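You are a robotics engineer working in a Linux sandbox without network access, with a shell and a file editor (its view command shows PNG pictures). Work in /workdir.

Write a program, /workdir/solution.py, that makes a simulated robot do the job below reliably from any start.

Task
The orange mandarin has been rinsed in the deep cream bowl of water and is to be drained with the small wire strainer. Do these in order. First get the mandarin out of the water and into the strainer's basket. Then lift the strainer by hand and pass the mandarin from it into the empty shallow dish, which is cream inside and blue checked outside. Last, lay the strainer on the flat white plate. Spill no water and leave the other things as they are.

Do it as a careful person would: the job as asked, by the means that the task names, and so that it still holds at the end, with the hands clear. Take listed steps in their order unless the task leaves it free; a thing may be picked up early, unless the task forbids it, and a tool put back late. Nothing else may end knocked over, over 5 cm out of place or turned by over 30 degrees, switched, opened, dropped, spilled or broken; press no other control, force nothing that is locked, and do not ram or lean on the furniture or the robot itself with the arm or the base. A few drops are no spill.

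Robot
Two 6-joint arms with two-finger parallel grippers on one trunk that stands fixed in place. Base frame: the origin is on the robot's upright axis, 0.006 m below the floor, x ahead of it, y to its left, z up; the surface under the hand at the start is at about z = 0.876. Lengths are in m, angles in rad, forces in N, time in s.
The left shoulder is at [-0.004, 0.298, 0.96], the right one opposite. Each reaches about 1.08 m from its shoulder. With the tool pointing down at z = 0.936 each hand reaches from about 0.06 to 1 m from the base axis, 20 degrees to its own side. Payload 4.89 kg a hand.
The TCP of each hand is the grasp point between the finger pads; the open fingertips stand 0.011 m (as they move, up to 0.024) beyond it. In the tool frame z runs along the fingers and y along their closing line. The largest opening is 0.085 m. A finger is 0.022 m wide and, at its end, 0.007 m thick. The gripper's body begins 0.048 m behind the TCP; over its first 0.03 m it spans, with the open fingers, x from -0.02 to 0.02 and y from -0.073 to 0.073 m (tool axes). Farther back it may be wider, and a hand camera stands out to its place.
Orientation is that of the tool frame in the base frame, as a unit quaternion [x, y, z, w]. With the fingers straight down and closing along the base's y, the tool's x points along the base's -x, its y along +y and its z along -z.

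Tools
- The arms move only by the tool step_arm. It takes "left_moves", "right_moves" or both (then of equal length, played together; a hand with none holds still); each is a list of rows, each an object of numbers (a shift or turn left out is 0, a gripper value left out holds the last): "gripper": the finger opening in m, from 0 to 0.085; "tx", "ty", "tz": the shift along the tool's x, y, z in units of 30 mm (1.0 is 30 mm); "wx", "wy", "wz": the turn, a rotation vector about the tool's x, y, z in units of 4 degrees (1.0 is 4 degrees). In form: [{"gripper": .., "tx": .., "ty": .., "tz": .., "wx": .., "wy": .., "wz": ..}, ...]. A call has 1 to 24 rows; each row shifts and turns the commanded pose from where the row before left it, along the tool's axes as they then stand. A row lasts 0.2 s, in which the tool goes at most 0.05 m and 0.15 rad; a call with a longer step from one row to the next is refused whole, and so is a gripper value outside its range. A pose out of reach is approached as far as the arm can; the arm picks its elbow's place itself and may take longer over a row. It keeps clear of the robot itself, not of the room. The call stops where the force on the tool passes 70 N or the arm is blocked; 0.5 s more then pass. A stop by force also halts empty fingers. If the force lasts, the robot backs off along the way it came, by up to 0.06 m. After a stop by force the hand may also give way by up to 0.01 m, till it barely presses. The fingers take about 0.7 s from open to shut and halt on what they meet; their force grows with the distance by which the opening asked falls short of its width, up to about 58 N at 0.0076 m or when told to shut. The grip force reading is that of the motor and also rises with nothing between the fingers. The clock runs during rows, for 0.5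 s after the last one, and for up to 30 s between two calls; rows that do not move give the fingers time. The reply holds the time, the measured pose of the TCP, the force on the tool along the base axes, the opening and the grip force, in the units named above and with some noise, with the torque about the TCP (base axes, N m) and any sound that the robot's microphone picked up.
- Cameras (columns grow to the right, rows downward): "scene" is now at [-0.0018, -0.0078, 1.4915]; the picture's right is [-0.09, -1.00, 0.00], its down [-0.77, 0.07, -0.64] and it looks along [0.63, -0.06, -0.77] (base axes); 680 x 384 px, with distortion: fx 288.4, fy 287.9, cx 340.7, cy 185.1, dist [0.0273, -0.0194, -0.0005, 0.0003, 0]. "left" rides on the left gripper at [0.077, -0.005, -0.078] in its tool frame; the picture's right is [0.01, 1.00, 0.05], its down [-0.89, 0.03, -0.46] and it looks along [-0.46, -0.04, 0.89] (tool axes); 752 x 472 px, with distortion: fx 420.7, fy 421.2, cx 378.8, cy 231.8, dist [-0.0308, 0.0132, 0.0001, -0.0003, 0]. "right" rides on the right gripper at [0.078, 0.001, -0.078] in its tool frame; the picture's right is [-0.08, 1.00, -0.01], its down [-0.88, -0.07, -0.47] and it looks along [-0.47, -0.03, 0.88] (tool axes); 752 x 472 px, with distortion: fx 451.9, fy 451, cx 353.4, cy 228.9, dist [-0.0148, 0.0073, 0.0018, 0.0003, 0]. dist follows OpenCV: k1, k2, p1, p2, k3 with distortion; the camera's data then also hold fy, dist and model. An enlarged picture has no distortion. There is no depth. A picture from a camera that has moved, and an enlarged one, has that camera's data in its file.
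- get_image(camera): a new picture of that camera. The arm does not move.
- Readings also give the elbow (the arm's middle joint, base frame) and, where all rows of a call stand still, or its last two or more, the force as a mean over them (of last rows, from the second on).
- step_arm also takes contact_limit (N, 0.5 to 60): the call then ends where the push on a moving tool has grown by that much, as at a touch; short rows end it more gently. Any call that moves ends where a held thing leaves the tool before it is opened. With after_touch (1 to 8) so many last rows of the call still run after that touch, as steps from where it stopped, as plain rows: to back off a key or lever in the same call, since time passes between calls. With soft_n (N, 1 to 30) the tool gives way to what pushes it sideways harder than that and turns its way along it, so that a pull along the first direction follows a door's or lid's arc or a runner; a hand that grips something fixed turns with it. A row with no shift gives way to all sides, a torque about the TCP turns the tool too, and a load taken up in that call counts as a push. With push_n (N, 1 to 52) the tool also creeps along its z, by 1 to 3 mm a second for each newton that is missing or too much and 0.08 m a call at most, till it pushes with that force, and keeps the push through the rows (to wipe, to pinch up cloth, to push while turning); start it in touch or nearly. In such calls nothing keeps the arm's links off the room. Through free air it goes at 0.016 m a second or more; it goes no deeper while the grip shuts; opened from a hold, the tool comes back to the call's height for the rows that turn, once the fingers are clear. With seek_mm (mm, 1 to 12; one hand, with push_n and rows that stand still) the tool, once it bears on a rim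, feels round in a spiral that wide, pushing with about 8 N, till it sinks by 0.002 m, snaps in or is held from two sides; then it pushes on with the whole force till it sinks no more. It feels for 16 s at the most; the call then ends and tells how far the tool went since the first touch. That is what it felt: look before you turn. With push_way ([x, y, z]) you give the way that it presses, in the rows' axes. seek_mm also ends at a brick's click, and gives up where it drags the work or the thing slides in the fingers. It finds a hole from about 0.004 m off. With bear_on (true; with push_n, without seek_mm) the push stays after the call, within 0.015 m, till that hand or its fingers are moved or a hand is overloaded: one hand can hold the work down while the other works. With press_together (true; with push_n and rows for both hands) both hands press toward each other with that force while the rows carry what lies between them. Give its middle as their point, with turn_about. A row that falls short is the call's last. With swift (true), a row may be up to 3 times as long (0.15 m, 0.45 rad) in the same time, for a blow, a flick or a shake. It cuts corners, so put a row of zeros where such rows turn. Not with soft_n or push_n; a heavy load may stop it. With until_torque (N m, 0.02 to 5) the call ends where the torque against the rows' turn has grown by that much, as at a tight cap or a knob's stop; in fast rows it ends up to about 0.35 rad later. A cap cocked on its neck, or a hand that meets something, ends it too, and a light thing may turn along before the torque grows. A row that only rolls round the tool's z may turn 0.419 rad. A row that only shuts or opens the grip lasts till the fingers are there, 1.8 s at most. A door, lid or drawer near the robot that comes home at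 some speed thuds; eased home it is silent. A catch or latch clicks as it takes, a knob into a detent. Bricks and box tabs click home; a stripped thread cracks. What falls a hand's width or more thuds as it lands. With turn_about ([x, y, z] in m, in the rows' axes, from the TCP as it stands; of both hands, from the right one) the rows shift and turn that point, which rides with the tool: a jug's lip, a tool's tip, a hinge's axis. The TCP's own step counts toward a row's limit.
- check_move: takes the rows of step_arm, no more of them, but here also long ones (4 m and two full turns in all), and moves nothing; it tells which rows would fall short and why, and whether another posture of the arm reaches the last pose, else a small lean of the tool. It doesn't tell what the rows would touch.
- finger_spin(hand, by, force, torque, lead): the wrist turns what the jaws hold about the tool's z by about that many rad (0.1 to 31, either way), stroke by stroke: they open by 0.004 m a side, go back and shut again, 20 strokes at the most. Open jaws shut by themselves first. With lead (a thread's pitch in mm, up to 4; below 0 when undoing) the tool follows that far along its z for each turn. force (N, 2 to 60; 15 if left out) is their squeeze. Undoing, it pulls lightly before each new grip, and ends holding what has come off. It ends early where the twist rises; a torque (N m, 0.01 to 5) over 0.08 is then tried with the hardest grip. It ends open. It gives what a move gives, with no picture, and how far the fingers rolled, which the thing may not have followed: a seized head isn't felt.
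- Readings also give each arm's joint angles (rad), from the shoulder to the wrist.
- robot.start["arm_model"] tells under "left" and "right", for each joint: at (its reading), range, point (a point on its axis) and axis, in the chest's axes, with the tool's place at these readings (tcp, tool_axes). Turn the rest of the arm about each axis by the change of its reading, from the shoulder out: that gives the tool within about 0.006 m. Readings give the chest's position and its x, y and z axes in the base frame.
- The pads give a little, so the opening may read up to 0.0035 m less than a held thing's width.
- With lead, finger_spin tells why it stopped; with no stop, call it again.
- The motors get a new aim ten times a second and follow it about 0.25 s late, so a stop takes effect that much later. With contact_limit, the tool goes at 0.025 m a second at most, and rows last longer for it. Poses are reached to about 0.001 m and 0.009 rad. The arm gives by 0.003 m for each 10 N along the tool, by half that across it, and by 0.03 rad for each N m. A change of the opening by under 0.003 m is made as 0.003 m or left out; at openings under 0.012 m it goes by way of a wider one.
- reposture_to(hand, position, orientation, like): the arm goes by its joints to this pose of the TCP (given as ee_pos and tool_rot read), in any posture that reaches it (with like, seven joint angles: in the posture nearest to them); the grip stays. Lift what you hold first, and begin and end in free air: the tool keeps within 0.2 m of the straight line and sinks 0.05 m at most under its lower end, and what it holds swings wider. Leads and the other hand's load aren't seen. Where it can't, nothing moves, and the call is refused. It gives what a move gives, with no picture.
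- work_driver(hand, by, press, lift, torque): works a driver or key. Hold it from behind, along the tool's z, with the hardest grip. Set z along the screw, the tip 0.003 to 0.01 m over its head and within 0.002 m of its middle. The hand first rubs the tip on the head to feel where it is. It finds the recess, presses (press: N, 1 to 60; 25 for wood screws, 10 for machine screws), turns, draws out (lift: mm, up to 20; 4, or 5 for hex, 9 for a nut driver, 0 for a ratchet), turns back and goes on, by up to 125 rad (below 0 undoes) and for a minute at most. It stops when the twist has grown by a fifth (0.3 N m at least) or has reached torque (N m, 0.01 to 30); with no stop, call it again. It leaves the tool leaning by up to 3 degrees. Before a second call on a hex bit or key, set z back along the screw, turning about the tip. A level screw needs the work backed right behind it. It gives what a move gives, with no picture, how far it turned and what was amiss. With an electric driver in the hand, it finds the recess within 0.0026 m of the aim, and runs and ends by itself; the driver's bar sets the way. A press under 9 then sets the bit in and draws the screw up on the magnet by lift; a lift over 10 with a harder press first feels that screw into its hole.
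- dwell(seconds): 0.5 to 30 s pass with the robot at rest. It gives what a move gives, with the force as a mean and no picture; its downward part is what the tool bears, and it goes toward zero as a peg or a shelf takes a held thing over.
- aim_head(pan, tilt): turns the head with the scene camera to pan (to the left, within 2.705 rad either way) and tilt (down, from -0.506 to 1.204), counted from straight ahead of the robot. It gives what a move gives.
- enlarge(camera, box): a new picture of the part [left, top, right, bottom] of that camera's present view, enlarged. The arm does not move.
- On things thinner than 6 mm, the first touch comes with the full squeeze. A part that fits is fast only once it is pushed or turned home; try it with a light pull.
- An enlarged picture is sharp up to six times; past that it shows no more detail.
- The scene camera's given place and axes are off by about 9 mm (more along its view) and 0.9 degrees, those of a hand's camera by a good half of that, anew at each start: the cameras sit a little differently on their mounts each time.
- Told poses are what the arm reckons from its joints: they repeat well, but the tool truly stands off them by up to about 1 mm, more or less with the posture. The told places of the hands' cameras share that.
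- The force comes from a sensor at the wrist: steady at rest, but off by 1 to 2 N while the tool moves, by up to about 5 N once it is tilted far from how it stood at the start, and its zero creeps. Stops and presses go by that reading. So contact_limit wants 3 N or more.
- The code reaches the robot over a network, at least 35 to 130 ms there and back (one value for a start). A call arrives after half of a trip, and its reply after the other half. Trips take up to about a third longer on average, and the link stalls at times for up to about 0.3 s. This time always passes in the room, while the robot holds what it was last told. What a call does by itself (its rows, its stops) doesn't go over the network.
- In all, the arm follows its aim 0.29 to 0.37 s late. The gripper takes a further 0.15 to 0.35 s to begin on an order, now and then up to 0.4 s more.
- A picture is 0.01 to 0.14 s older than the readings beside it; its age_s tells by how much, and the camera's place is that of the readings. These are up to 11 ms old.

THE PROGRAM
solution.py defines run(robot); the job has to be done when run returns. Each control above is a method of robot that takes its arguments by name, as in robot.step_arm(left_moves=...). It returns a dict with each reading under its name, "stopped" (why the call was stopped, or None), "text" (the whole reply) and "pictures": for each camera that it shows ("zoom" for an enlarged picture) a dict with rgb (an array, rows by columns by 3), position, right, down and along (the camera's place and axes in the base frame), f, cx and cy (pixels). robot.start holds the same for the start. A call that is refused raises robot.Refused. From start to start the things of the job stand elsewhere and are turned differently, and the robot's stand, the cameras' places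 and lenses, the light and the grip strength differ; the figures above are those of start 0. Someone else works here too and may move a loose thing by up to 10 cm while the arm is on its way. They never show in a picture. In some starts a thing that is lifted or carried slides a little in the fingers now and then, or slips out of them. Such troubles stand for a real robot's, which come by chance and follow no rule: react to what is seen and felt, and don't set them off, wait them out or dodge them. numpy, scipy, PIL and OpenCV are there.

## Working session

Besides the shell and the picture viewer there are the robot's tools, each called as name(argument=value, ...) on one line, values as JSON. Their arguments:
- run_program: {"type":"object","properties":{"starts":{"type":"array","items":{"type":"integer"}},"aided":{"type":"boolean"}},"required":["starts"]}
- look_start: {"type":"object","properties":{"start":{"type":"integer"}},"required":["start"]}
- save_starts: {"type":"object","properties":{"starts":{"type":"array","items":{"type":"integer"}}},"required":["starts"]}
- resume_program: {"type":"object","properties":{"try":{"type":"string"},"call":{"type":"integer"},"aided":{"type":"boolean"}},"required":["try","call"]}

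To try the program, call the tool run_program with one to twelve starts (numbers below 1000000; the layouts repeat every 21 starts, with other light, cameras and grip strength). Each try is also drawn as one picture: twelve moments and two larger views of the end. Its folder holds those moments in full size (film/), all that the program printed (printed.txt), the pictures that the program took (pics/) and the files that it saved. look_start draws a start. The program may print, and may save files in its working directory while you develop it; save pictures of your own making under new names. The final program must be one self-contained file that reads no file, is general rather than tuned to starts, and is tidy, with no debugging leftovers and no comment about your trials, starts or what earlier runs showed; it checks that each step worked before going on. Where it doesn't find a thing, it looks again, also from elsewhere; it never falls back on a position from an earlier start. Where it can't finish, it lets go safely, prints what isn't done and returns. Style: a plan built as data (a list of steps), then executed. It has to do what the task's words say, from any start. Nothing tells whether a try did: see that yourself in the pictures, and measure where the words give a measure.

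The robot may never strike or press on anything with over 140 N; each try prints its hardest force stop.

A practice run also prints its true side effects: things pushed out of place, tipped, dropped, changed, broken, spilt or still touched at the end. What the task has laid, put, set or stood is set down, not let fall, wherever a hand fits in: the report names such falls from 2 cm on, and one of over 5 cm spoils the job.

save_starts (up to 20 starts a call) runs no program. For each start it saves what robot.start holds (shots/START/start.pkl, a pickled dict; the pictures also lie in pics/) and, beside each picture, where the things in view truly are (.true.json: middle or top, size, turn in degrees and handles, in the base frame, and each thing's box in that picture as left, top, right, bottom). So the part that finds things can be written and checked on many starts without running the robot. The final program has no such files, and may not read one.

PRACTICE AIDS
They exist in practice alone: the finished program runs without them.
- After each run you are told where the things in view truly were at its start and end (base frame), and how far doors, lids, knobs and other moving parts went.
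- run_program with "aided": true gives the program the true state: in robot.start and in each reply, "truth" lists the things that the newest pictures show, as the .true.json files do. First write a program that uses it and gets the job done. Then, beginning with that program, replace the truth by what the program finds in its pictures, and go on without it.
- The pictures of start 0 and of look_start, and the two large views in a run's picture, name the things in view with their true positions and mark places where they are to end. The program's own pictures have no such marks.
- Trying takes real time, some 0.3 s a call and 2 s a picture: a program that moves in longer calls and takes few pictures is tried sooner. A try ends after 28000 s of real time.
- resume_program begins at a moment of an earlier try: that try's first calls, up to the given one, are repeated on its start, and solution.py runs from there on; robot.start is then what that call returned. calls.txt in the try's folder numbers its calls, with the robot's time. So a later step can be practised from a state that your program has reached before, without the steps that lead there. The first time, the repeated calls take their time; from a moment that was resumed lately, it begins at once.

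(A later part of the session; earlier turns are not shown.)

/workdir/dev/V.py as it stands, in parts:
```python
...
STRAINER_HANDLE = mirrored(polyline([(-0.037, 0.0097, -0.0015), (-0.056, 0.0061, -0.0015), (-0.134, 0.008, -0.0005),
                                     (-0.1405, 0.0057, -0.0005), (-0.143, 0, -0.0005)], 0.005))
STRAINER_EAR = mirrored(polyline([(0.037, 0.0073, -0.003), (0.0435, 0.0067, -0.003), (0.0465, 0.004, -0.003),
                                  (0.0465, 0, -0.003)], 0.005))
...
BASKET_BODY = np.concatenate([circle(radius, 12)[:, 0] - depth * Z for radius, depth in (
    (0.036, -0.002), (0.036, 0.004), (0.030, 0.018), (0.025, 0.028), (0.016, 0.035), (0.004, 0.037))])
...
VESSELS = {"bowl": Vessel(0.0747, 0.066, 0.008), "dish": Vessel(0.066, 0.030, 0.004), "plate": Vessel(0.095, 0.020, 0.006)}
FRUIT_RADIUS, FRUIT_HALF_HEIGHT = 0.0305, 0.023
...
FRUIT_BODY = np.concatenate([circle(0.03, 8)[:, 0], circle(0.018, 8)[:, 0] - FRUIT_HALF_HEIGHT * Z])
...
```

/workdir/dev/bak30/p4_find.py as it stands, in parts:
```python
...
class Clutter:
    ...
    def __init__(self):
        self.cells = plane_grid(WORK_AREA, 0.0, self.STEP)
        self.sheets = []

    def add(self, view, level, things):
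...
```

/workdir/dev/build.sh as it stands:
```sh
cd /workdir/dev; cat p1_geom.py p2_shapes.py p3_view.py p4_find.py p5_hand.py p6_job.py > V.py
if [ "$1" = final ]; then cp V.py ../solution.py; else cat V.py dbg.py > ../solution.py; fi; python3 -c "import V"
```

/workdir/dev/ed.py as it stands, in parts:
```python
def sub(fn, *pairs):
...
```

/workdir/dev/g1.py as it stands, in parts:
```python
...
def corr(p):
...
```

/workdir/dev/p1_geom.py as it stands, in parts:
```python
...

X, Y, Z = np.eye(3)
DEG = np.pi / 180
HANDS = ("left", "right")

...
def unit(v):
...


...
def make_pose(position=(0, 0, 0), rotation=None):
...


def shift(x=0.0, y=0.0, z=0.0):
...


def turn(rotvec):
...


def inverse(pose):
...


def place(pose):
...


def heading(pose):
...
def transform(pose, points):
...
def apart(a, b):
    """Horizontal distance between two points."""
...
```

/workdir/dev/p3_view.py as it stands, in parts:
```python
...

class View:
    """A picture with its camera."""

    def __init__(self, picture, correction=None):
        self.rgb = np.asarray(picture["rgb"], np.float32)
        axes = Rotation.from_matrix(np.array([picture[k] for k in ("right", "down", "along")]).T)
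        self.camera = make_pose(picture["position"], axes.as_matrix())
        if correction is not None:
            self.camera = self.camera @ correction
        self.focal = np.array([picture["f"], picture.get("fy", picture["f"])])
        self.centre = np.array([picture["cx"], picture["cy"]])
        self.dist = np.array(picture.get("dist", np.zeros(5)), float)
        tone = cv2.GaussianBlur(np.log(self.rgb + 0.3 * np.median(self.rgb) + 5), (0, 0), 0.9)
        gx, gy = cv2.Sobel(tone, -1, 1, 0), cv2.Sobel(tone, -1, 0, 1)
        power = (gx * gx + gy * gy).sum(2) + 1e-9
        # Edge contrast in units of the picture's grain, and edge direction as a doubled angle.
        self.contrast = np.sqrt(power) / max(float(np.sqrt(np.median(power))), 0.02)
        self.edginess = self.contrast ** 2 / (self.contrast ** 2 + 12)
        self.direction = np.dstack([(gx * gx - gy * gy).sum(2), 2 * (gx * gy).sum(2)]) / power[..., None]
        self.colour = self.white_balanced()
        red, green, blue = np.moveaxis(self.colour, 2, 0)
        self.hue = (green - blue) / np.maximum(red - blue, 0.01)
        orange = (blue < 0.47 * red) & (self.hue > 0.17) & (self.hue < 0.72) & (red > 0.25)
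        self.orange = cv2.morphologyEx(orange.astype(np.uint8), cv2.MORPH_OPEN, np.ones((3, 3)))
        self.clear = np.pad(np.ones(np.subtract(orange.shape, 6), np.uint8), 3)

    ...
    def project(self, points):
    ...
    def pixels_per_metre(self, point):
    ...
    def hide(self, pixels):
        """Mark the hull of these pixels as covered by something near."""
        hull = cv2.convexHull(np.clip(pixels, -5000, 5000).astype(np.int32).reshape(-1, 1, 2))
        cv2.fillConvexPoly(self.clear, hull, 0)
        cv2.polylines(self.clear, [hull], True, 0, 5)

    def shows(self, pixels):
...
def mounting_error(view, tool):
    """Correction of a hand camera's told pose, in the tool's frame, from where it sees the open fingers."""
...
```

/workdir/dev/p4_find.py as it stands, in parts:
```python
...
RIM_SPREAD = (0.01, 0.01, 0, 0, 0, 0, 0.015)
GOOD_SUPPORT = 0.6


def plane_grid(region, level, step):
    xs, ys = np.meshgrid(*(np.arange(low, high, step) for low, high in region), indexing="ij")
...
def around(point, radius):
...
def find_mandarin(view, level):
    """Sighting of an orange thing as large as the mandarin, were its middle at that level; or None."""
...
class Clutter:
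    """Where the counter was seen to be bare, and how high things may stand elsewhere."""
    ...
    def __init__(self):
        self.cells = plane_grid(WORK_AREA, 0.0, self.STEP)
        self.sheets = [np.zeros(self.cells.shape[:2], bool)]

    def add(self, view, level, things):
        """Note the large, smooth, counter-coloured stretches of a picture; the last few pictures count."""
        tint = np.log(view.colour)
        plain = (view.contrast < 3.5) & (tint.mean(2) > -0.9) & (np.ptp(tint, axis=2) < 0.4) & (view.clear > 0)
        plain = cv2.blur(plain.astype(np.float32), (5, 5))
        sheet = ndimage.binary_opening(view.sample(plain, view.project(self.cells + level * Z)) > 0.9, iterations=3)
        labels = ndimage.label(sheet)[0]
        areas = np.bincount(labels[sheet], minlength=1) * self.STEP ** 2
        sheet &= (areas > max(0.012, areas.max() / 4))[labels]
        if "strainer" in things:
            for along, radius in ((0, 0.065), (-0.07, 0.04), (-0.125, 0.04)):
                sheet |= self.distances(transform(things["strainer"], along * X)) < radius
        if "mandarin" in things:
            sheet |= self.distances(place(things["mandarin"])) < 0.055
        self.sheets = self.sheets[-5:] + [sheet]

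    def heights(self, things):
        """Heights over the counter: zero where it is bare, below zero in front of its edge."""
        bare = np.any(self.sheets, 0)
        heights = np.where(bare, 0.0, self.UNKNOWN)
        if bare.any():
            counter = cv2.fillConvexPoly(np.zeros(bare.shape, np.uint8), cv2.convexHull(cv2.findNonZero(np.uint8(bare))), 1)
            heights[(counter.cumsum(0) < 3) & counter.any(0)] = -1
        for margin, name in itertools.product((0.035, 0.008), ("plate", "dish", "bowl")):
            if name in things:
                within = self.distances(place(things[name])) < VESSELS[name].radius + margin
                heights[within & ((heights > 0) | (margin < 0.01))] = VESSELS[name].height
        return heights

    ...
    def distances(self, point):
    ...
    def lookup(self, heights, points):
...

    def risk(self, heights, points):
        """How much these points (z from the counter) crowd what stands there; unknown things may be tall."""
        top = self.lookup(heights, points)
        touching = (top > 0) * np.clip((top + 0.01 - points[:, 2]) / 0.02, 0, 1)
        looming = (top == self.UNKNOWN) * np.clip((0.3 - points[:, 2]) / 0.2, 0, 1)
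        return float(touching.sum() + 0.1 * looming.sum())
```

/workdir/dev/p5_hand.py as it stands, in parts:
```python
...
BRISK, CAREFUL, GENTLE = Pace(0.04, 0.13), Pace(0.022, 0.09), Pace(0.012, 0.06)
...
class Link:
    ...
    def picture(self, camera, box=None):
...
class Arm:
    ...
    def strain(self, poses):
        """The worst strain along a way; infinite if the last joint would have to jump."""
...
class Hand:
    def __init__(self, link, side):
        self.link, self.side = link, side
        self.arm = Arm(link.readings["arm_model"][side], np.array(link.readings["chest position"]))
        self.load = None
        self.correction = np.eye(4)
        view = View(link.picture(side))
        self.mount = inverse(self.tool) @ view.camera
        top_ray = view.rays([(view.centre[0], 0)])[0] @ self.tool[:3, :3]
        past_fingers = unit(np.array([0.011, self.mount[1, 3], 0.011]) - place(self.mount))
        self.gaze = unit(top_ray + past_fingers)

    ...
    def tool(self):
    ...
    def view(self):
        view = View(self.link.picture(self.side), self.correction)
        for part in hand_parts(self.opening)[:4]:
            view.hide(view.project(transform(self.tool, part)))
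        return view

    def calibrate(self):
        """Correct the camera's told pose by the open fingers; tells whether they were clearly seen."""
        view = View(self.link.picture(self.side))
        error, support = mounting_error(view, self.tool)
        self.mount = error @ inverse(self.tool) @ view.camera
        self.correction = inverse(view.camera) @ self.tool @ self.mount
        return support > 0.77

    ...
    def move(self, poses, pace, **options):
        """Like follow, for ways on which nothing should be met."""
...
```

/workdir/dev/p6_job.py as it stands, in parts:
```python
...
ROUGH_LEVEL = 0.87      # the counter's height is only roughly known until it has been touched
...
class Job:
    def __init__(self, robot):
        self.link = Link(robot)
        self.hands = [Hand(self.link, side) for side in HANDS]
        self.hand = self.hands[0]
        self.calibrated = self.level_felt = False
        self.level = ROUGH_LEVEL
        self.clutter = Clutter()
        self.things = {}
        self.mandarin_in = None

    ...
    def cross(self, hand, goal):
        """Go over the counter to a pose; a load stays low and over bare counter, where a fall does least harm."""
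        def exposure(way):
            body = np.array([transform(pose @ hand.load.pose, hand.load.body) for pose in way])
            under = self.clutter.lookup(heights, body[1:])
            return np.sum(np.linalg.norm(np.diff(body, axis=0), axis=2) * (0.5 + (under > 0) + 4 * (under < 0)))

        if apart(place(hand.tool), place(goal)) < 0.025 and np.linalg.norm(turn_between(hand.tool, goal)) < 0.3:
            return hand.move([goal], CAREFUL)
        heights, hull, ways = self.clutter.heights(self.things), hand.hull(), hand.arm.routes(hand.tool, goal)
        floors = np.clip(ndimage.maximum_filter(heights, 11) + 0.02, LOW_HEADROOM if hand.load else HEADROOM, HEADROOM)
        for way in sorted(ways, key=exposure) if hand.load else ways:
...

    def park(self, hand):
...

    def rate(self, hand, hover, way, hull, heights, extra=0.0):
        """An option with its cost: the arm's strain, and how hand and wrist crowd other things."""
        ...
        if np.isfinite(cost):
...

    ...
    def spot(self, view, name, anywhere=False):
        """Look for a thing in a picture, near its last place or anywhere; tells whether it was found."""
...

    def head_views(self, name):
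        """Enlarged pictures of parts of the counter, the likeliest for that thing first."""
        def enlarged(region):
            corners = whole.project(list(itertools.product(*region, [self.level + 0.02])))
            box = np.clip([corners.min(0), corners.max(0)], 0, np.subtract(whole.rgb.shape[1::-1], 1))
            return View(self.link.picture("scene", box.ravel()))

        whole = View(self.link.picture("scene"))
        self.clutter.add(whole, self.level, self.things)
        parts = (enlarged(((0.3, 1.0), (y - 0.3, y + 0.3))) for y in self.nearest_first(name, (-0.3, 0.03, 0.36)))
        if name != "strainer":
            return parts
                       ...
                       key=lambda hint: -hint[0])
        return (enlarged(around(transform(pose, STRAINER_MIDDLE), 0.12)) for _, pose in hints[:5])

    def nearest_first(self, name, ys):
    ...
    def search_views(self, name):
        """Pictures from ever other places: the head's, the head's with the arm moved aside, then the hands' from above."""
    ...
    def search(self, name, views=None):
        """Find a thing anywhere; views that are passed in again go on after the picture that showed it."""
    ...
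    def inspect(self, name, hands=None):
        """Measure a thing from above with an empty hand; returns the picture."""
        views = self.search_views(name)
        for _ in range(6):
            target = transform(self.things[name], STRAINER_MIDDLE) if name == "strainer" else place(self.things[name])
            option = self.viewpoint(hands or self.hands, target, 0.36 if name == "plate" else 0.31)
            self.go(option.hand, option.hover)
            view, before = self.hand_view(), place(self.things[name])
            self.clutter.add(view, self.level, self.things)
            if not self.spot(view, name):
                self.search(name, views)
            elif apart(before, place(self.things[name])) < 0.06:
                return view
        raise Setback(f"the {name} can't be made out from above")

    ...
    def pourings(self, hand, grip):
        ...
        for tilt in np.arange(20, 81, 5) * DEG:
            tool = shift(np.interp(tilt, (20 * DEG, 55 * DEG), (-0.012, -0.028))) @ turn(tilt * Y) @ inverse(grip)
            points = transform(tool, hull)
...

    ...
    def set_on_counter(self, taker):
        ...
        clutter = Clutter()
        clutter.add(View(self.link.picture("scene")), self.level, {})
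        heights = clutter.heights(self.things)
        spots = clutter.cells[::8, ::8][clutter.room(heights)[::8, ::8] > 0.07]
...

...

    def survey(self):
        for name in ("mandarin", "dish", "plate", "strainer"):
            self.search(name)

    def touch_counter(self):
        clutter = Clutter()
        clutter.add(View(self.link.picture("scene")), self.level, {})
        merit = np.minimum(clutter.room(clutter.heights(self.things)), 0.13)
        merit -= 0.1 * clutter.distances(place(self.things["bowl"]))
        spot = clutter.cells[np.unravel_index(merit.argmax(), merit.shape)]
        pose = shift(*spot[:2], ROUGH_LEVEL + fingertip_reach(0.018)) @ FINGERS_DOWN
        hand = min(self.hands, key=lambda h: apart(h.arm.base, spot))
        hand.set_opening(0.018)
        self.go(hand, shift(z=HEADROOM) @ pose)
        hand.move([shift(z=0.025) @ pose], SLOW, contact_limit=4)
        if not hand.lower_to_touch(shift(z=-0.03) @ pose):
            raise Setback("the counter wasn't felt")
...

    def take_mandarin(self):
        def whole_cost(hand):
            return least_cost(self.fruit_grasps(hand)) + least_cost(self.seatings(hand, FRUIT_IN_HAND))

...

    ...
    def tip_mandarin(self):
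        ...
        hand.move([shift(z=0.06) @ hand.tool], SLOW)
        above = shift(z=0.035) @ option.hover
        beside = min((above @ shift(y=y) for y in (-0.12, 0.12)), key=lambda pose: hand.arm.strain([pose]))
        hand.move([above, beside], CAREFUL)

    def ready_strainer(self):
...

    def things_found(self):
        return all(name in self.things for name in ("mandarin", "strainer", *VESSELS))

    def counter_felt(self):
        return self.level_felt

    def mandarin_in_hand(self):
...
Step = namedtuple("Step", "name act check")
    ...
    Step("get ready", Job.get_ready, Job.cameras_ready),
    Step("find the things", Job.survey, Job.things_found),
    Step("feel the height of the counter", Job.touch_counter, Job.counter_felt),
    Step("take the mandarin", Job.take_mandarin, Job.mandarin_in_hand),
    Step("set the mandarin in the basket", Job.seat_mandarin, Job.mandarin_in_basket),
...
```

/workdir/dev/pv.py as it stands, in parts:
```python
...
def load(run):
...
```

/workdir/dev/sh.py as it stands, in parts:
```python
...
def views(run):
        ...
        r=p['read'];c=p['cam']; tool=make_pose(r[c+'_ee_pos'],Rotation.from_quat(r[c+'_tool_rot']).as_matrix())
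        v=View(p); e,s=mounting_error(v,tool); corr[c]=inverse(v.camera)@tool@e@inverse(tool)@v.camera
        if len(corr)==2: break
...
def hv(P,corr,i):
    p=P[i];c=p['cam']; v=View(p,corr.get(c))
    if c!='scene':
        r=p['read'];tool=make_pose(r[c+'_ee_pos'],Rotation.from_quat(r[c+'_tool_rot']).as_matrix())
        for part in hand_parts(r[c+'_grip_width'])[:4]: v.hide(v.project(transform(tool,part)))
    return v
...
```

View /tmp/m.png

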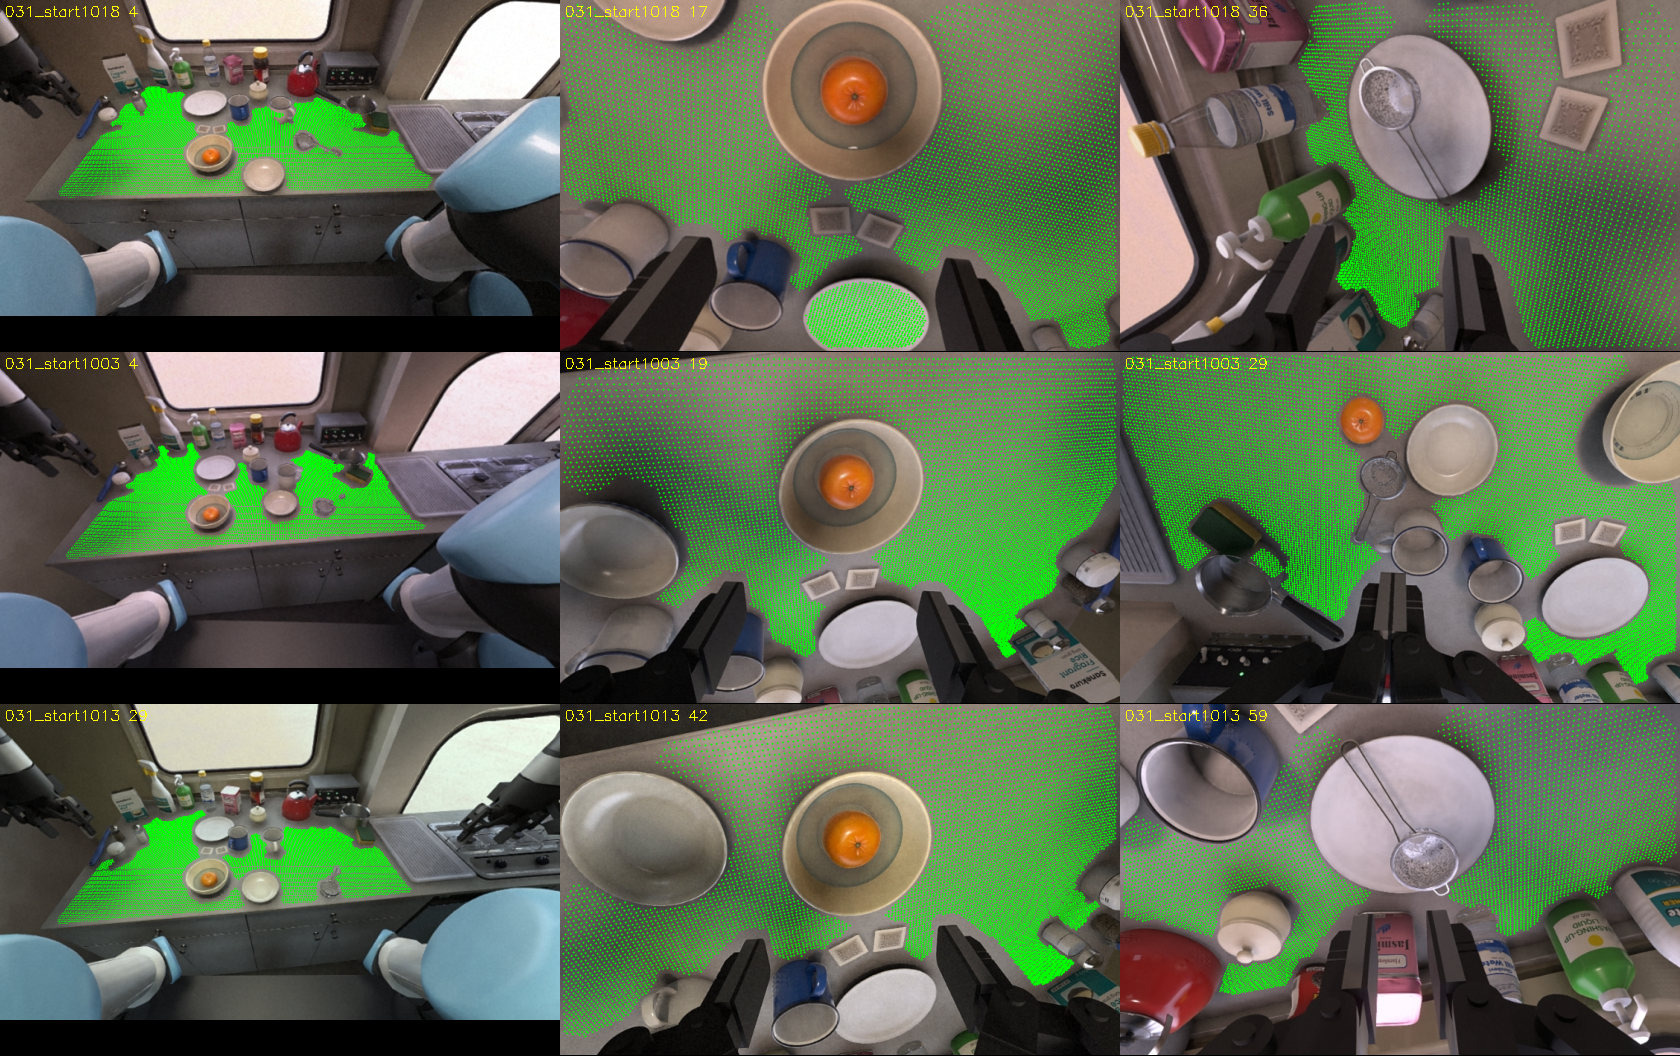

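```bash
cd /workdir/dev; cat > /tmp/e.py <<'E'
import sys; sys.path.insert(0,'/workdir/dev')
from ed import *
sub('p3_view.py','''    """A picture with its camera."""

    def __init__(self, picture, correction=None):
''','''    """A picture with its camera, whose told pose is corrected by a motion in the base frame."""

    def __init__(self, picture, correction=UNMOVED):
''','''        self.camera = make_pose(picture["position"], axes.as_matrix())
        if correction is not None:
            self.camera = self.camera @ correction
''','''        self.camera = correction @ make_pose(picture["position"], axes.as_matrix())
''','''        hull = cv2.convexHull(np.clip(pixels, -5000, 5000).astype(np.int32).reshape(-1, 1, 2))
        cv2.fillConvexPoly(self.clear, hull, 0)
        cv2.polylines(self.clear, [hull], True, 0, 5)
''','''        paint_hull(self.clear, pixels, 0, 2)
''','''class View:
''','''def paint_hull(image, pixels, value, margin):
    hull = cv2.convexHull(np.clip(pixels, -5000, 5000).astype(np.int32).reshape(-1, 1, 2))
    cv2.fillConvexPoly(image, hull, value)
    cv2.polylines(image, [hull], True, value, 2 * int(margin) + 1)


class View:
''')
sub('p1_geom.py','''X, Y, Z = np.eye(3)
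''','''X, Y, Z = np.eye(3)
UNMOVED = np.eye(4)
''')
sub('p5_hand.py','''        self.correction = np.eye(4)
''','''        self.camera_error = UNMOVED
''','''View(self.link.picture(self.side), self.correction)''','''View(self.link.picture(self.side), self.tool @ self.camera_error @ inverse(self.tool))''',
'''        error, support = mounting_error(view, self.tool)
        self.mount = error @ inverse(self.tool) @ view.camera
        self.correction = inverse(view.camera) @ self.tool @ self.mount
''','''        self.camera_error, support = mounting_error(view, self.tool)
''')
sub('p4_find.py','''        self.sheets = [np.zeros(self.cells.shape[:2], bool)]
''','''        self.sheets = []
''','''        """Note the large, smooth, counter-coloured stretches of a picture; the last few pictures count."""
''','''        """Note the large, smooth, counter-coloured stretches of a picture, and those under the things to be lifted."""
''','''        plain = (view.contrast < 3.5) & (tint.mean(2) > -0.9) & (np.ptp(tint, axis=2) < 0.4) & (view.clear > 0)
        plain = cv2.blur(plain.astype(np.float32), (5, 5))
''','''        plain = np.float32((view.contrast < 3.5) & (tint.mean(2) > -0.9) & (np.ptp(tint, axis=2) < 0.4) & (view.clear > 0))
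        for name, part in LOOSE_PARTS:
            if name in things:
                margin = 0.016 * view.pixels_per_metre(place(things[name])) + 3
                paint_hull(plain, view.project(transform(things[name], part)), 1, margin)
        plain = cv2.blur(plain, (5, 5))
''','''        if "strainer" in things:
            for along, radius in ((0, 0.065), (-0.07, 0.04), (-0.125, 0.04)):
                sheet |= self.distances(transform(things["strainer"], along * X)) < radius
        if "mandarin" in things:
            sheet |= self.distances(place(things["mandarin"])) < 0.055
        self.sheets = self.sheets[-5:] + [sheet]
''','''        self.sheets.append(sheet)
''','''        bare = np.any(self.sheets, 0)
''','''        bare = self.bare
''','''(counter.cumsum(0) < 3) & counter.any(0)''','''(counter.cumsum(0) < np.where(bare, 3, 8)) & counter.any(0)''',
'''GOOD_SUPPORT = 0.6
''','''GOOD_SUPPORT = 0.6
LOOSE_PARTS = (("strainer", np.concatenate([BASKET_BODY, STRAINER_EAR[:, 0]])), ("strainer", STRAINER_HANDLE[:, 0]),
               ("mandarin", np.concatenate([FRUIT_BODY, -FRUIT_BODY])))
''')
sub('p4_find.py','''        self.sheets = []
''','''        self.bare = np.zeros(self.cells.shape[:2], bool)
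''','''        sheet &= (areas > max(0.012, areas.max() / 4))[labels]
        self.sheets.append(sheet)
''','''        self.bare |= sheet & (areas > max(0.012, areas.max() / 4))[labels]
''','''        bare = self.bare
        heights = np.where(bare, 0.0, self.UNKNOWN)
        if bare.any():
            counter = cv2.fillConvexPoly(np.zeros(bare.shape, np.uint8), cv2.convexHull(cv2.findNonZero(np.uint8(bare))), 1)
            heights[(counter.cumsum(0) < np.where(bare, 3, 8)) & counter.any(0)] = -1
''','''        heights, counter = np.where(self.bare, 0.0, self.UNKNOWN), np.zeros(self.bare.shape, np.uint8)
        if self.bare.any():
            paint_hull(counter, np.argwhere(self.bare)[:, ::-1], 1, 0)
            heights[(counter.cumsum(0) < np.where(self.bare, 3, 8)) & counter.any(0)] = -1
''')
sub('p6_job.py','''        self.level = ROUGH_LEVEL
''','''        self.level = ROUGH_LEVEL
        self.head_error = UNMOVED
''',
'''        floors = np.clip(''','''        if "mandarin" in self.things:
            heights[self.clutter.distances(place(self.things["mandarin"])) < FRUIT_RADIUS] = 2 * FRUIT_RADIUS + 0.01
        floors = np.clip(''',
'''            under = self.clutter.lookup(heights, body[1:])
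            return np.sum(np.linalg.norm(np.diff(body, axis=0), axis=2) * (0.5 + (under > 0) + 4 * (under < 0)))
''','''            return np.sum(np.linalg.norm(np.diff(body, axis=0), axis=2) * (0.5 + self.clutter.harm(heights, body[1:])))
''',
'''    def head_views(self, name):
''','''    def head_view(self, box=None):
        return View(self.link.picture("scene", box), self.head_error)

    def head_close_up(self, whole, region):
        corners = whole.project(list(itertools.product(*region, [self.level + 0.02])))
        return self.head_view(np.clip([corners.min(0), corners.max(0)], 0, np.subtract(whole.rgb.shape[1::-1], 1)).ravel())

    def head_views(self, name):
''','''        def enlarged(region):
            corners = whole.project(list(itertools.product(*region, [self.level + 0.02])))
            box = np.clip([corners.min(0), corners.max(0)], 0, np.subtract(whole.rgb.shape[1::-1], 1))
            return View(self.link.picture("scene", box.ravel()))

        whole = View(self.link.picture("scene"))
        self.clutter.add(whole, self.level, self.things)
        parts = (enlarged(((0.3, 1.0), (y - 0.3, y + 0.3))) for y in self.nearest_first(name, (-0.3, 0.03, 0.36)))
''','''        whole = self.head_view()
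        self.clutter.add(whole, self.level, {})
        parts = (self.head_close_up(whole, ((0.3, 1.0), (y - 0.3, y + 0.3)))
                 for y in self.nearest_first(name, (-0.3, 0.03, 0.36)))
''','''        return (enlarged(around(''','''        return (self.head_close_up(whole, around(''',
'''        views = self.search_views(name)
        for _ in range(6):
            target =''','''        views = self.search_views(name)
        if name not in self.things:
            self.search(name, views)
        for _ in range(6):
            target =''',
'''            self.clutter.add(view, self.level, self.things)
            if not self.spot(view, name):
                self.search(name, views)
            elif apart(before, place(self.things[name])) < 0.06:
''','''            if not self.spot(view, name):
                self.search(name, views)
            elif apart(before, place(self.things[name])) < 0.06:
                self.clutter.add(view, self.level, {name: self.things[name]})
''',
'''        clutter.add(View(self.link.picture("scene")), self.level, {})
        heights = clutter''','''        clutter.add(self.head_view(), self.level, {})
        heights = clutter''',
'''    def survey(self):
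        for name in ("mandarin", "dish", "plate", "strainer"):
            self.search(name)

    def touch_counter(self):
        clutter = Clutter()
        clutter.add(View(self.link.picture("scene")), self.level, {})
''','''    def find_mandarin(self):
        self.search("mandarin")

    def touch_counter(self):
        clutter = self.clutter
''',
'''    def take_mandarin(self):
''','''    def survey(self):
        """Turn the head camera's told axes to where the hand sees the mandarin, then find the other things."""
        from_above = self.inspect("mandarin")
        self.park(self.hand)
        centre = place(self.things["mandarin"])
        sighting = find_mandarin(self.head_close_up(self.head_view(), around(centre, 0.16)), centre[2])
        if sighting:
            swing = turn(np.cross(sighting.ray, unit(centre - sighting.origin)))
            self.head_error = shift(*sighting.origin) @ swing @ shift(*-sighting.origin) @ self.head_error
        self.clutter = Clutter()
        self.clutter.add(from_above, self.level, {})
        for name in ("dish", "plate", "strainer"):
            self.search(name)

    def take_mandarin(self):
''',
'''        beside = min((above @ shift(y=y) for y in (-0.12, 0.12)), key=lambda pose: hand.arm.strain([pose]))
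        hand.move([above, beside], CAREFUL)
''','''        hand.move([above], CAREFUL)
        self.step_aside(0.12)
''',
'''    def rate(self''','''    def step_aside(self, distance):
        """Take the load sideways, over bare counter if there is any, to clear the view of what lies under it."""
        def cost(pose):
            body = transform(pose @ hand.load.pose, hand.load.body)
            return 0.2 * hand.arm.strain([pose]) + self.clutter.harm(heights, body).mean()

        hand, heights = self.hand, self.clutter.heights(self.things)
        bearings = heading(hand.tool) + np.array([60, 90, 120, -60, -90, -120]) * DEG
        self.cross(hand, min((shift(distance * np.cos(b), distance * np.sin(b)) @ hand.tool for b in bearings), key=cost))

    def rate(self''',
'''    def things_found(self):
        return all(name in self.things for name in ("mandarin", "strainer", *VESSELS))

    def counter_felt(self):
        return self.level_felt
''','''    def mandarin_found(self):
        return "mandarin" in self.things

    def counter_felt(self):
        return self.level_felt

    def things_found(self):
        return all(name in self.things for name in ("strainer", *VESSELS))
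''','''    Step("find the things", Job.survey, Job.things_found),
    Step("feel the height of the counter", Job.touch_counter, Job.counter_felt),
''','''    Step("find the mandarin", Job.look_for_mandarin, Job.mandarin_found),
    Step("feel the height of the counter", Job.touch_counter, Job.counter_felt),
    Step("find the other things", Job.survey, Job.things_found),
''','    def find_mandarin(self):','    def look_for_mandarin(self):','(-0.012, -0.028)','(-0.012, -0.033)',
'''        above = shift(z=0.035) @ option.hover
        hand.move([above], CAREFUL)
''','''        hand.move([shift(z=0.035) @ option.hover], CAREFUL)
''')
sub('p4_find.py','''    def risk(self''','''    def harm(self, heights, points):
        """How bad a fall from each of these points would be: onto bare counter, onto things, or past the edge."""
        top = self.lookup(heights, points)
        return 1.0 * (top > 0) + 4.0 * (top < 0)

    def risk(self''')
sub('sh.py',"corr[c]=inverse(v.camera)@tool@e@inverse(tool)@v.camera","corr[c]=e","v=View(p,corr.get(c))","v=View(p)","        for part in","        v=View(p,tool@corr[c]@inverse(tool))\n        for part in")
E
python3 /tmp/e.py && bash build.sh
```

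```text
(no output)
```

run_program(starts=[1003,1018,1021,1022,1023,1024], aided=true)

```text
start 1003: the program ran to its end; ended at 260 s after 146 calls; force stops 0; side effects: none; picture: runs/032_start1003/film.png
truly, at the start (base frame, m): mandarin middle [0.494, 0.267, 0.895], turned -77.0 degrees; tea strainer middle [0.566, -0.207, 0.887], turned 128.0 degrees; checked dish middle [0.565, 0.003, 0.879], turned 162.0 degrees; side plate middle [0.808, 0.325, 0.874], turned -88.0 degrees; cereal bowl middle [0.494, 0.267, 0.898], turned -77.0 degrees; tea bag middle [0.681, 0.24, 0.867]; sponge middle [0.748, -0.359, 0.88]; enamel mug middle [0.738, 0.095, 0.904], turned -147.0 degrees; tea bag middle [0.678, 0.305, 0.867]; enamel mug middle [0.711, -0.04, 0.904], turned -85.0 degrees
truly, at the end (base frame, m): mandarin middle [0.541, -0.011, 0.891], turned -45.0 degrees; tea strainer middle [0.807, 0.33, 0.897], turned -74.0 degrees; checked dish middle [0.562, -0.001, 0.879], turned 163.0 degrees; side plate middle [0.808, 0.325, 0.874], turned -88.0 degrees; cereal bowl middle [0.494, 0.267, 0.898], turned -77.0 degrees
truly, parts that move: utensil drawer slides from 0 (shut) to 360 (open) mm: 0 at the start, 0 to 0 on the way, 0 at the end; dial turns from 0 (shut) to 355 (open) degrees: 0 at the start, 0 to 0 on the way, 0 at the end; linen drawer slides from 0 (shut) to 360 (open) mm: 0 at the start, 0 to 0 on the way, 0 at the end; washing-up liquid pump slides from 0 (shut) to 13 (open) mm: -0 at the start, -0 to -0 on the way, -0 at the end
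stopped in row 7 (left hand): the held thing left the tool; th | the strainer is no longer in the hand | Done. | cpu 20 pics 60

start 1018: the program ran to its end; ended at 225 s after 118 calls; force stops 0; side effects: none; picture: runs/032_start1018/film.png
truly, at the start (base frame, m): mandarin middle [0.508, 0.229, 0.91], turned -98.0 degrees; tea strainer middle [0.579, -0.146, 0.902], turned 75.0 degrees; checked dish middle [0.439, 0.044, 0.894], turned 40.0 degrees; side plate middle [0.845, 0.327, 0.888], turned 79.0 degrees; cereal bowl middle [0.508, 0.229, 0.912], turned -98.0 degrees; milk pan middle [0.806, -0.284, 0.925], turned 68.0 degrees; enamel mug middle [0.754, -0.024, 0.918], turned -130.0 degrees; sponge middle [0.72, -0.425, 0.896]; tea bag middle [0.683, 0.238, 0.882]; linen drawer middle [0.565, -0.204, 0.749], slid to 0.0 (shut 0.0, open 0.36); tea bag middle [0.684, 0.303, 0.882]; enamel mug middle [0.764, 0.156, 0.918], turned -158.0 degrees
truly, at the end (base frame, m): mandarin middle [0.437, 0.02, 0.906], turned -134.0 degrees; tea strainer middle [0.841, 0.321, 0.912], turned 60.0 degrees; checked dish middle [0.44, 0.044, 0.894], turned 40.0 degrees; side plate middle [0.846, 0.329, 0.888], turned 79.0 degrees; cereal bowl middle [0.508, 0.229, 0.912], turned -98.0 degrees; draining board middle [0.66, -0.638, 0.884], turned -87.0 degrees
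truly, parts that move: linen drawer slides from 0 (shut) to 360 (open) mm: 0 at the start, 0 to 0 on the way, 0 at the end; utensil drawer slides from 0 (shut) to 360 (open) mm: 0 at the start, 0 to 0 on the way, 0 at the end; dial turns from 0 (shut) to 355 (open) degrees: 0 at the start, 0 to 0 on the way, 0 at the end; main switch turns from 0 (shut) to 48 (open) degrees: 48 at the start, 48 to 48 on the way, 48 at the end; water pump switch turns from 0 (shut) to 48 (open) degrees: 48 at the start, 48 to 48 on the way, 48 at the end; washing-up liquid pump slides from 0 (shut) to 13 (open) mm: -0 at the start, -0 to -0 on the way, -0 at the end
Done. | cpu 14 pics 43

start 1021: the program ran to its end; ended at 190 s after 104 calls; force stops 0; side effects: none; picture: runs/032_start1021/film.png
truly, at the start (base frame, m): mandarin middle [0.469, 0.233, 0.898], turned -95.0 degrees; tea strainer middle [0.511, -0.107, 0.89], turned 35.0 degrees; checked dish middle [0.406, 0.056, 0.882], turned -28.0 degrees; side plate middle [0.725, 0.412, 0.876], turned -74.0 degrees; cereal bowl middle [0.469, 0.233, 0.9], turned -95.0 degrees; tea bag middle [0.656, 0.281, 0.87]; tea bag middle [0.652, 0.216, 0.87]; enamel mug middle [0.684, 0.128, 0.906], turned 109.0 degrees; enamel mug middle [0.763, -0.006, 0.906], turned 171.0 degrees
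truly, at the end (base frame, m): mandarin middle [0.413, 0.068, 0.894], turned 105.0 degrees; tea strainer middle [0.729, 0.406, 0.9], turned 120.0 degrees; checked dish middle [0.406, 0.051, 0.882], turned -28.0 degrees; side plate middle [0.725, 0.412, 0.876], turned -74.0 degrees; cereal bowl middle [0.469, 0.233, 0.9], turned -95.0 degrees; draining board middle [0.585, -0.658, 0.872], turned -90.0 degrees
truly, parts that move: dial turns from 0 (shut) to 355 (open) degrees: 0 at the start, 0 to 0 on the way, 0 at the end; utensil drawer slides from 0 (shut) to 360 (open) mm: 0 at the start, 0 to 0 on the way, 0 at the end; linen drawer slides from 0 (shut) to 360 (open) mm: 0 at the start, 0 to 0 on the way, 0 at the end; washing-up liquid pump slides from 0 (shut) to 13 (open) mm: -0 at the start, -0 to -0 on the way, -0 at the end; spray bottle trigger turns from 0 (shut) to 20 (open) degrees: -0 at the start, -0 to -0 on the way, -0 at the end
stopped in row 6 (left hand): the held thing left the tool; th | the strainer is no longer in the hand | Done. | cpu 15 pics 41

start 1022: the program ran to its end; ended at 217 s after 115 calls; force stops 0; side effects: none; picture: runs/032_start1022/film.png
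truly, at the start (base frame, m): mandarin middle [0.517, 0.094, 0.894], turned -85.0 degrees; tea strainer middle [0.448, -0.359, 0.887], turned 36.0 degrees; checked dish middle [0.484, -0.102, 0.878], turned -58.0 degrees; side plate middle [0.858, 0.235, 0.873], turned 83.0 degrees; cereal bowl middle [0.517, 0.094, 0.897], turned -85.0 degrees; tea bag middle [0.671, 0.072, 0.866]; tea bag middle [0.68, 0.136, 0.866]; enamel mug middle [0.74, -0.045, 0.903], turned -169.0 degrees; enamel mug middle [0.682, -0.217, 0.903], turned 173.0 degrees
truly, at the end (base frame, m): mandarin middle [0.472, -0.094, 0.89], turned -154.0 degrees; tea strainer middle [0.856, 0.243, 0.897], turned -59.0 degrees; checked dish middle [0.487, -0.099, 0.878], turned -57.0 degrees; side plate middle [0.858, 0.235, 0.873], turned 83.0 degrees; draining board middle [0.541, -0.795, 0.868], turned -94.0 degrees; sponge middle [0.628, -0.592, 0.879]
truly, parts that move: utensil drawer slides from 0 (shut) to 360 (open) mm: 0 at the start, 0 to 0 on the way, 0 at the end; dial turns from 0 (shut) to 355 (open) degrees: 0 at the start, 0 to 0 on the way, 0 at the end; linen drawer slides from 0 (shut) to 360 (open) mm: 0 at the start, 0 to 0 on the way, 0 at the end; washing-up liquid pump slides from 0 (shut) to 13 (open) mm: -0 at the start, -0 to -0 on the way, -0 at the end; spray bottle trigger turns from 0 (shut) to 20 (open) degrees: -0 at the start, -0 to -0 on the way, -0 at the end
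Done. | cpu 13 pics 42

start 1023: the program ran to its end; ended at 175 s after 94 calls; force stops 0; side effects: none; picture: runs/032_start1023/film.png
truly, at the start (base frame, m): mandarin middle [0.423, 0.235, 0.906], turned -96.0 degrees; tea strainer middle [0.448, -0.123, 0.899], turned -93.0 degrees; checked dish middle [0.406, 0.08, 0.89], turned 94.0 degrees; side plate middle [0.669, 0.467, 0.885], turned 7.0 degrees; tea bag middle [0.601, 0.311, 0.878]; tea bag middle [0.604, 0.246, 0.878]; enamel mug middle [0.669, 0.166, 0.915], turned 113.0 degrees; cereal bowl middle [0.423, 0.235, 0.909], turned -96.0 degrees; sponge middle [0.677, -0.415, 0.891]; lid middle [0.937, 0.364, 1.085], turned -54.0 degrees; sugar bowl lid middle [0.807, 0.122, 0.957], turned -56.0 degrees; enamel mug middle [0.612, -0.023, 0.915], turned -112.0 degrees; still water bottle middle [0.937, 0.364, 0.981], turned -54.0 degrees; sugar bowl middle [0.807, 0.122, 0.91], turned -56.0 degrees; washing-up liquid pump middle [0.957, 0.501, 1.046], slid to -0.0 (shut 0.0, open 0.013); milk pan middle [0.824, -0.3, 0.924], turned 105.0 degrees
truly, at the end (base frame, m): mandarin middle [0.403, 0.085, 0.902], turned 89.0 degrees; tea strainer middle [0.673, 0.463, 0.909], turned 134.0 degrees; checked dish middle [0.409, 0.077, 0.89], turned 93.0 degrees; side plate middle [0.669, 0.467, 0.885], turned 7.0 degrees; cereal bowl middle [0.423, 0.235, 0.909], turned -96.0 degrees; dial middle [0.583, 0.718, 0.923], turned to 0.0 degrees (shut 0.0, open 355.0); draining board middle [0.626, -0.63, 0.88], turned -84.0 degrees; tea bag middle [0.601, 0.311, 0.878]; kitchen timer middle [0.583, 0.718, 0.892], turned -47.0 degrees
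truly, parts that move: washing-up liquid pump slides from 0 (shut) to 13 (open) mm: -0 at the start, -0 to -0 on the way, -0 at the end; dial turns from 0 (shut) to 355 (open) degrees: 0 at the start, 0 to 0 on the way, 0 at the end; linen drawer slides from 0 (shut) to 360 (open) mm: 0 at the start, 0 to 0 on the way, 0 at the end; utensil drawer slides from 0 (shut) to 360 (open) mm: 0 at the start, 0 to 0 on the way, 0 at the end; spray bottle trigger turns from 0 (shut) to 20 (open) degrees: -0 at the start, -0 to -0 on the way, -0 at the end
Done. | cpu 12 pics 37

start 1024: the program ran to its end; ended at 223 s after 114 calls; force stops 0; side effects: none; picture: runs/032_start1024/film.png
truly, at the start (base frame, m): mandarin middle [0.494, 0.267, 0.895], turned -77.0 degrees; tea strainer middle [0.566, -0.207, 0.887], turned 128.0 degrees; checked dish middle [0.565, 0.003, 0.879], turned 162.0 degrees; side plate middle [0.808, 0.325, 0.874], turned -88.0 degrees; cereal bowl middle [0.494, 0.267, 0.898], turned -77.0 degrees; tea bag middle [0.681, 0.24, 0.867]; tea bag middle [0.678, 0.305, 0.867]; enamel mug middle [0.738, 0.095, 0.904], turned -147.0 degrees; sugar bowl lid middle [0.874, 0.154, 0.939], turned -108.0 degrees; sponge middle [0.748, -0.359, 0.88]; enamel mug middle [0.711, -0.04, 0.904], turned -85.0 degrees; sugar bowl middle [0.874, 0.154, 0.896], turned -108.0 degrees
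truly, at the end (base frame, m): mandarin middle [0.55, 0.012, 0.891], turned -44.0 degrees; tea strainer middle [0.809, 0.328, 0.898], turned -74.0 degrees; checked dish middle [0.567, 0.005, 0.879], turned 161.0 degrees; side plate middle [0.808, 0.325, 0.874], turned -88.0 degrees; cereal bowl middle [0.494, 0.267, 0.898], turned -77.0 degrees
truly, parts that move: utensil drawer slides from 0 (shut) to 360 (open) mm: 0 at the start, 0 to 0 on the way, 0 at the end; dial turns from 0 (shut) to 355 (open) degrees: 0 at the start, 0 to 0 on the way, 0 at the end; linen drawer slides from 0 (shut) to 360 (open) mm: 0 at the start, 0 to 0 on the way, 0 at the end; aisle light switch turns from 0 (shut) to 48 (open) degrees: -0 at the start, -0 to -0 on the way, -0 at the end; main switch turns from 0 (shut) to 48 (open) degrees: 48 at the start, 48 to 48 on the way, 48 at the end; water pump switch turns from 0 (shut) to 48 (open) degrees: 48 at the start, 48 to 48 on the way, 48 at the end; fridge switch turns from 0 (shut) to 48 (open) degrees: 48 at the start, 48 to 48 on the way, 48 at the end; washing-up liquid pump slides from 0 (shut) to 13 (open) mm: -0 at the start, -0 to -0 on the way, -0 at the end
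Done. | cpu 13 pics 42
```

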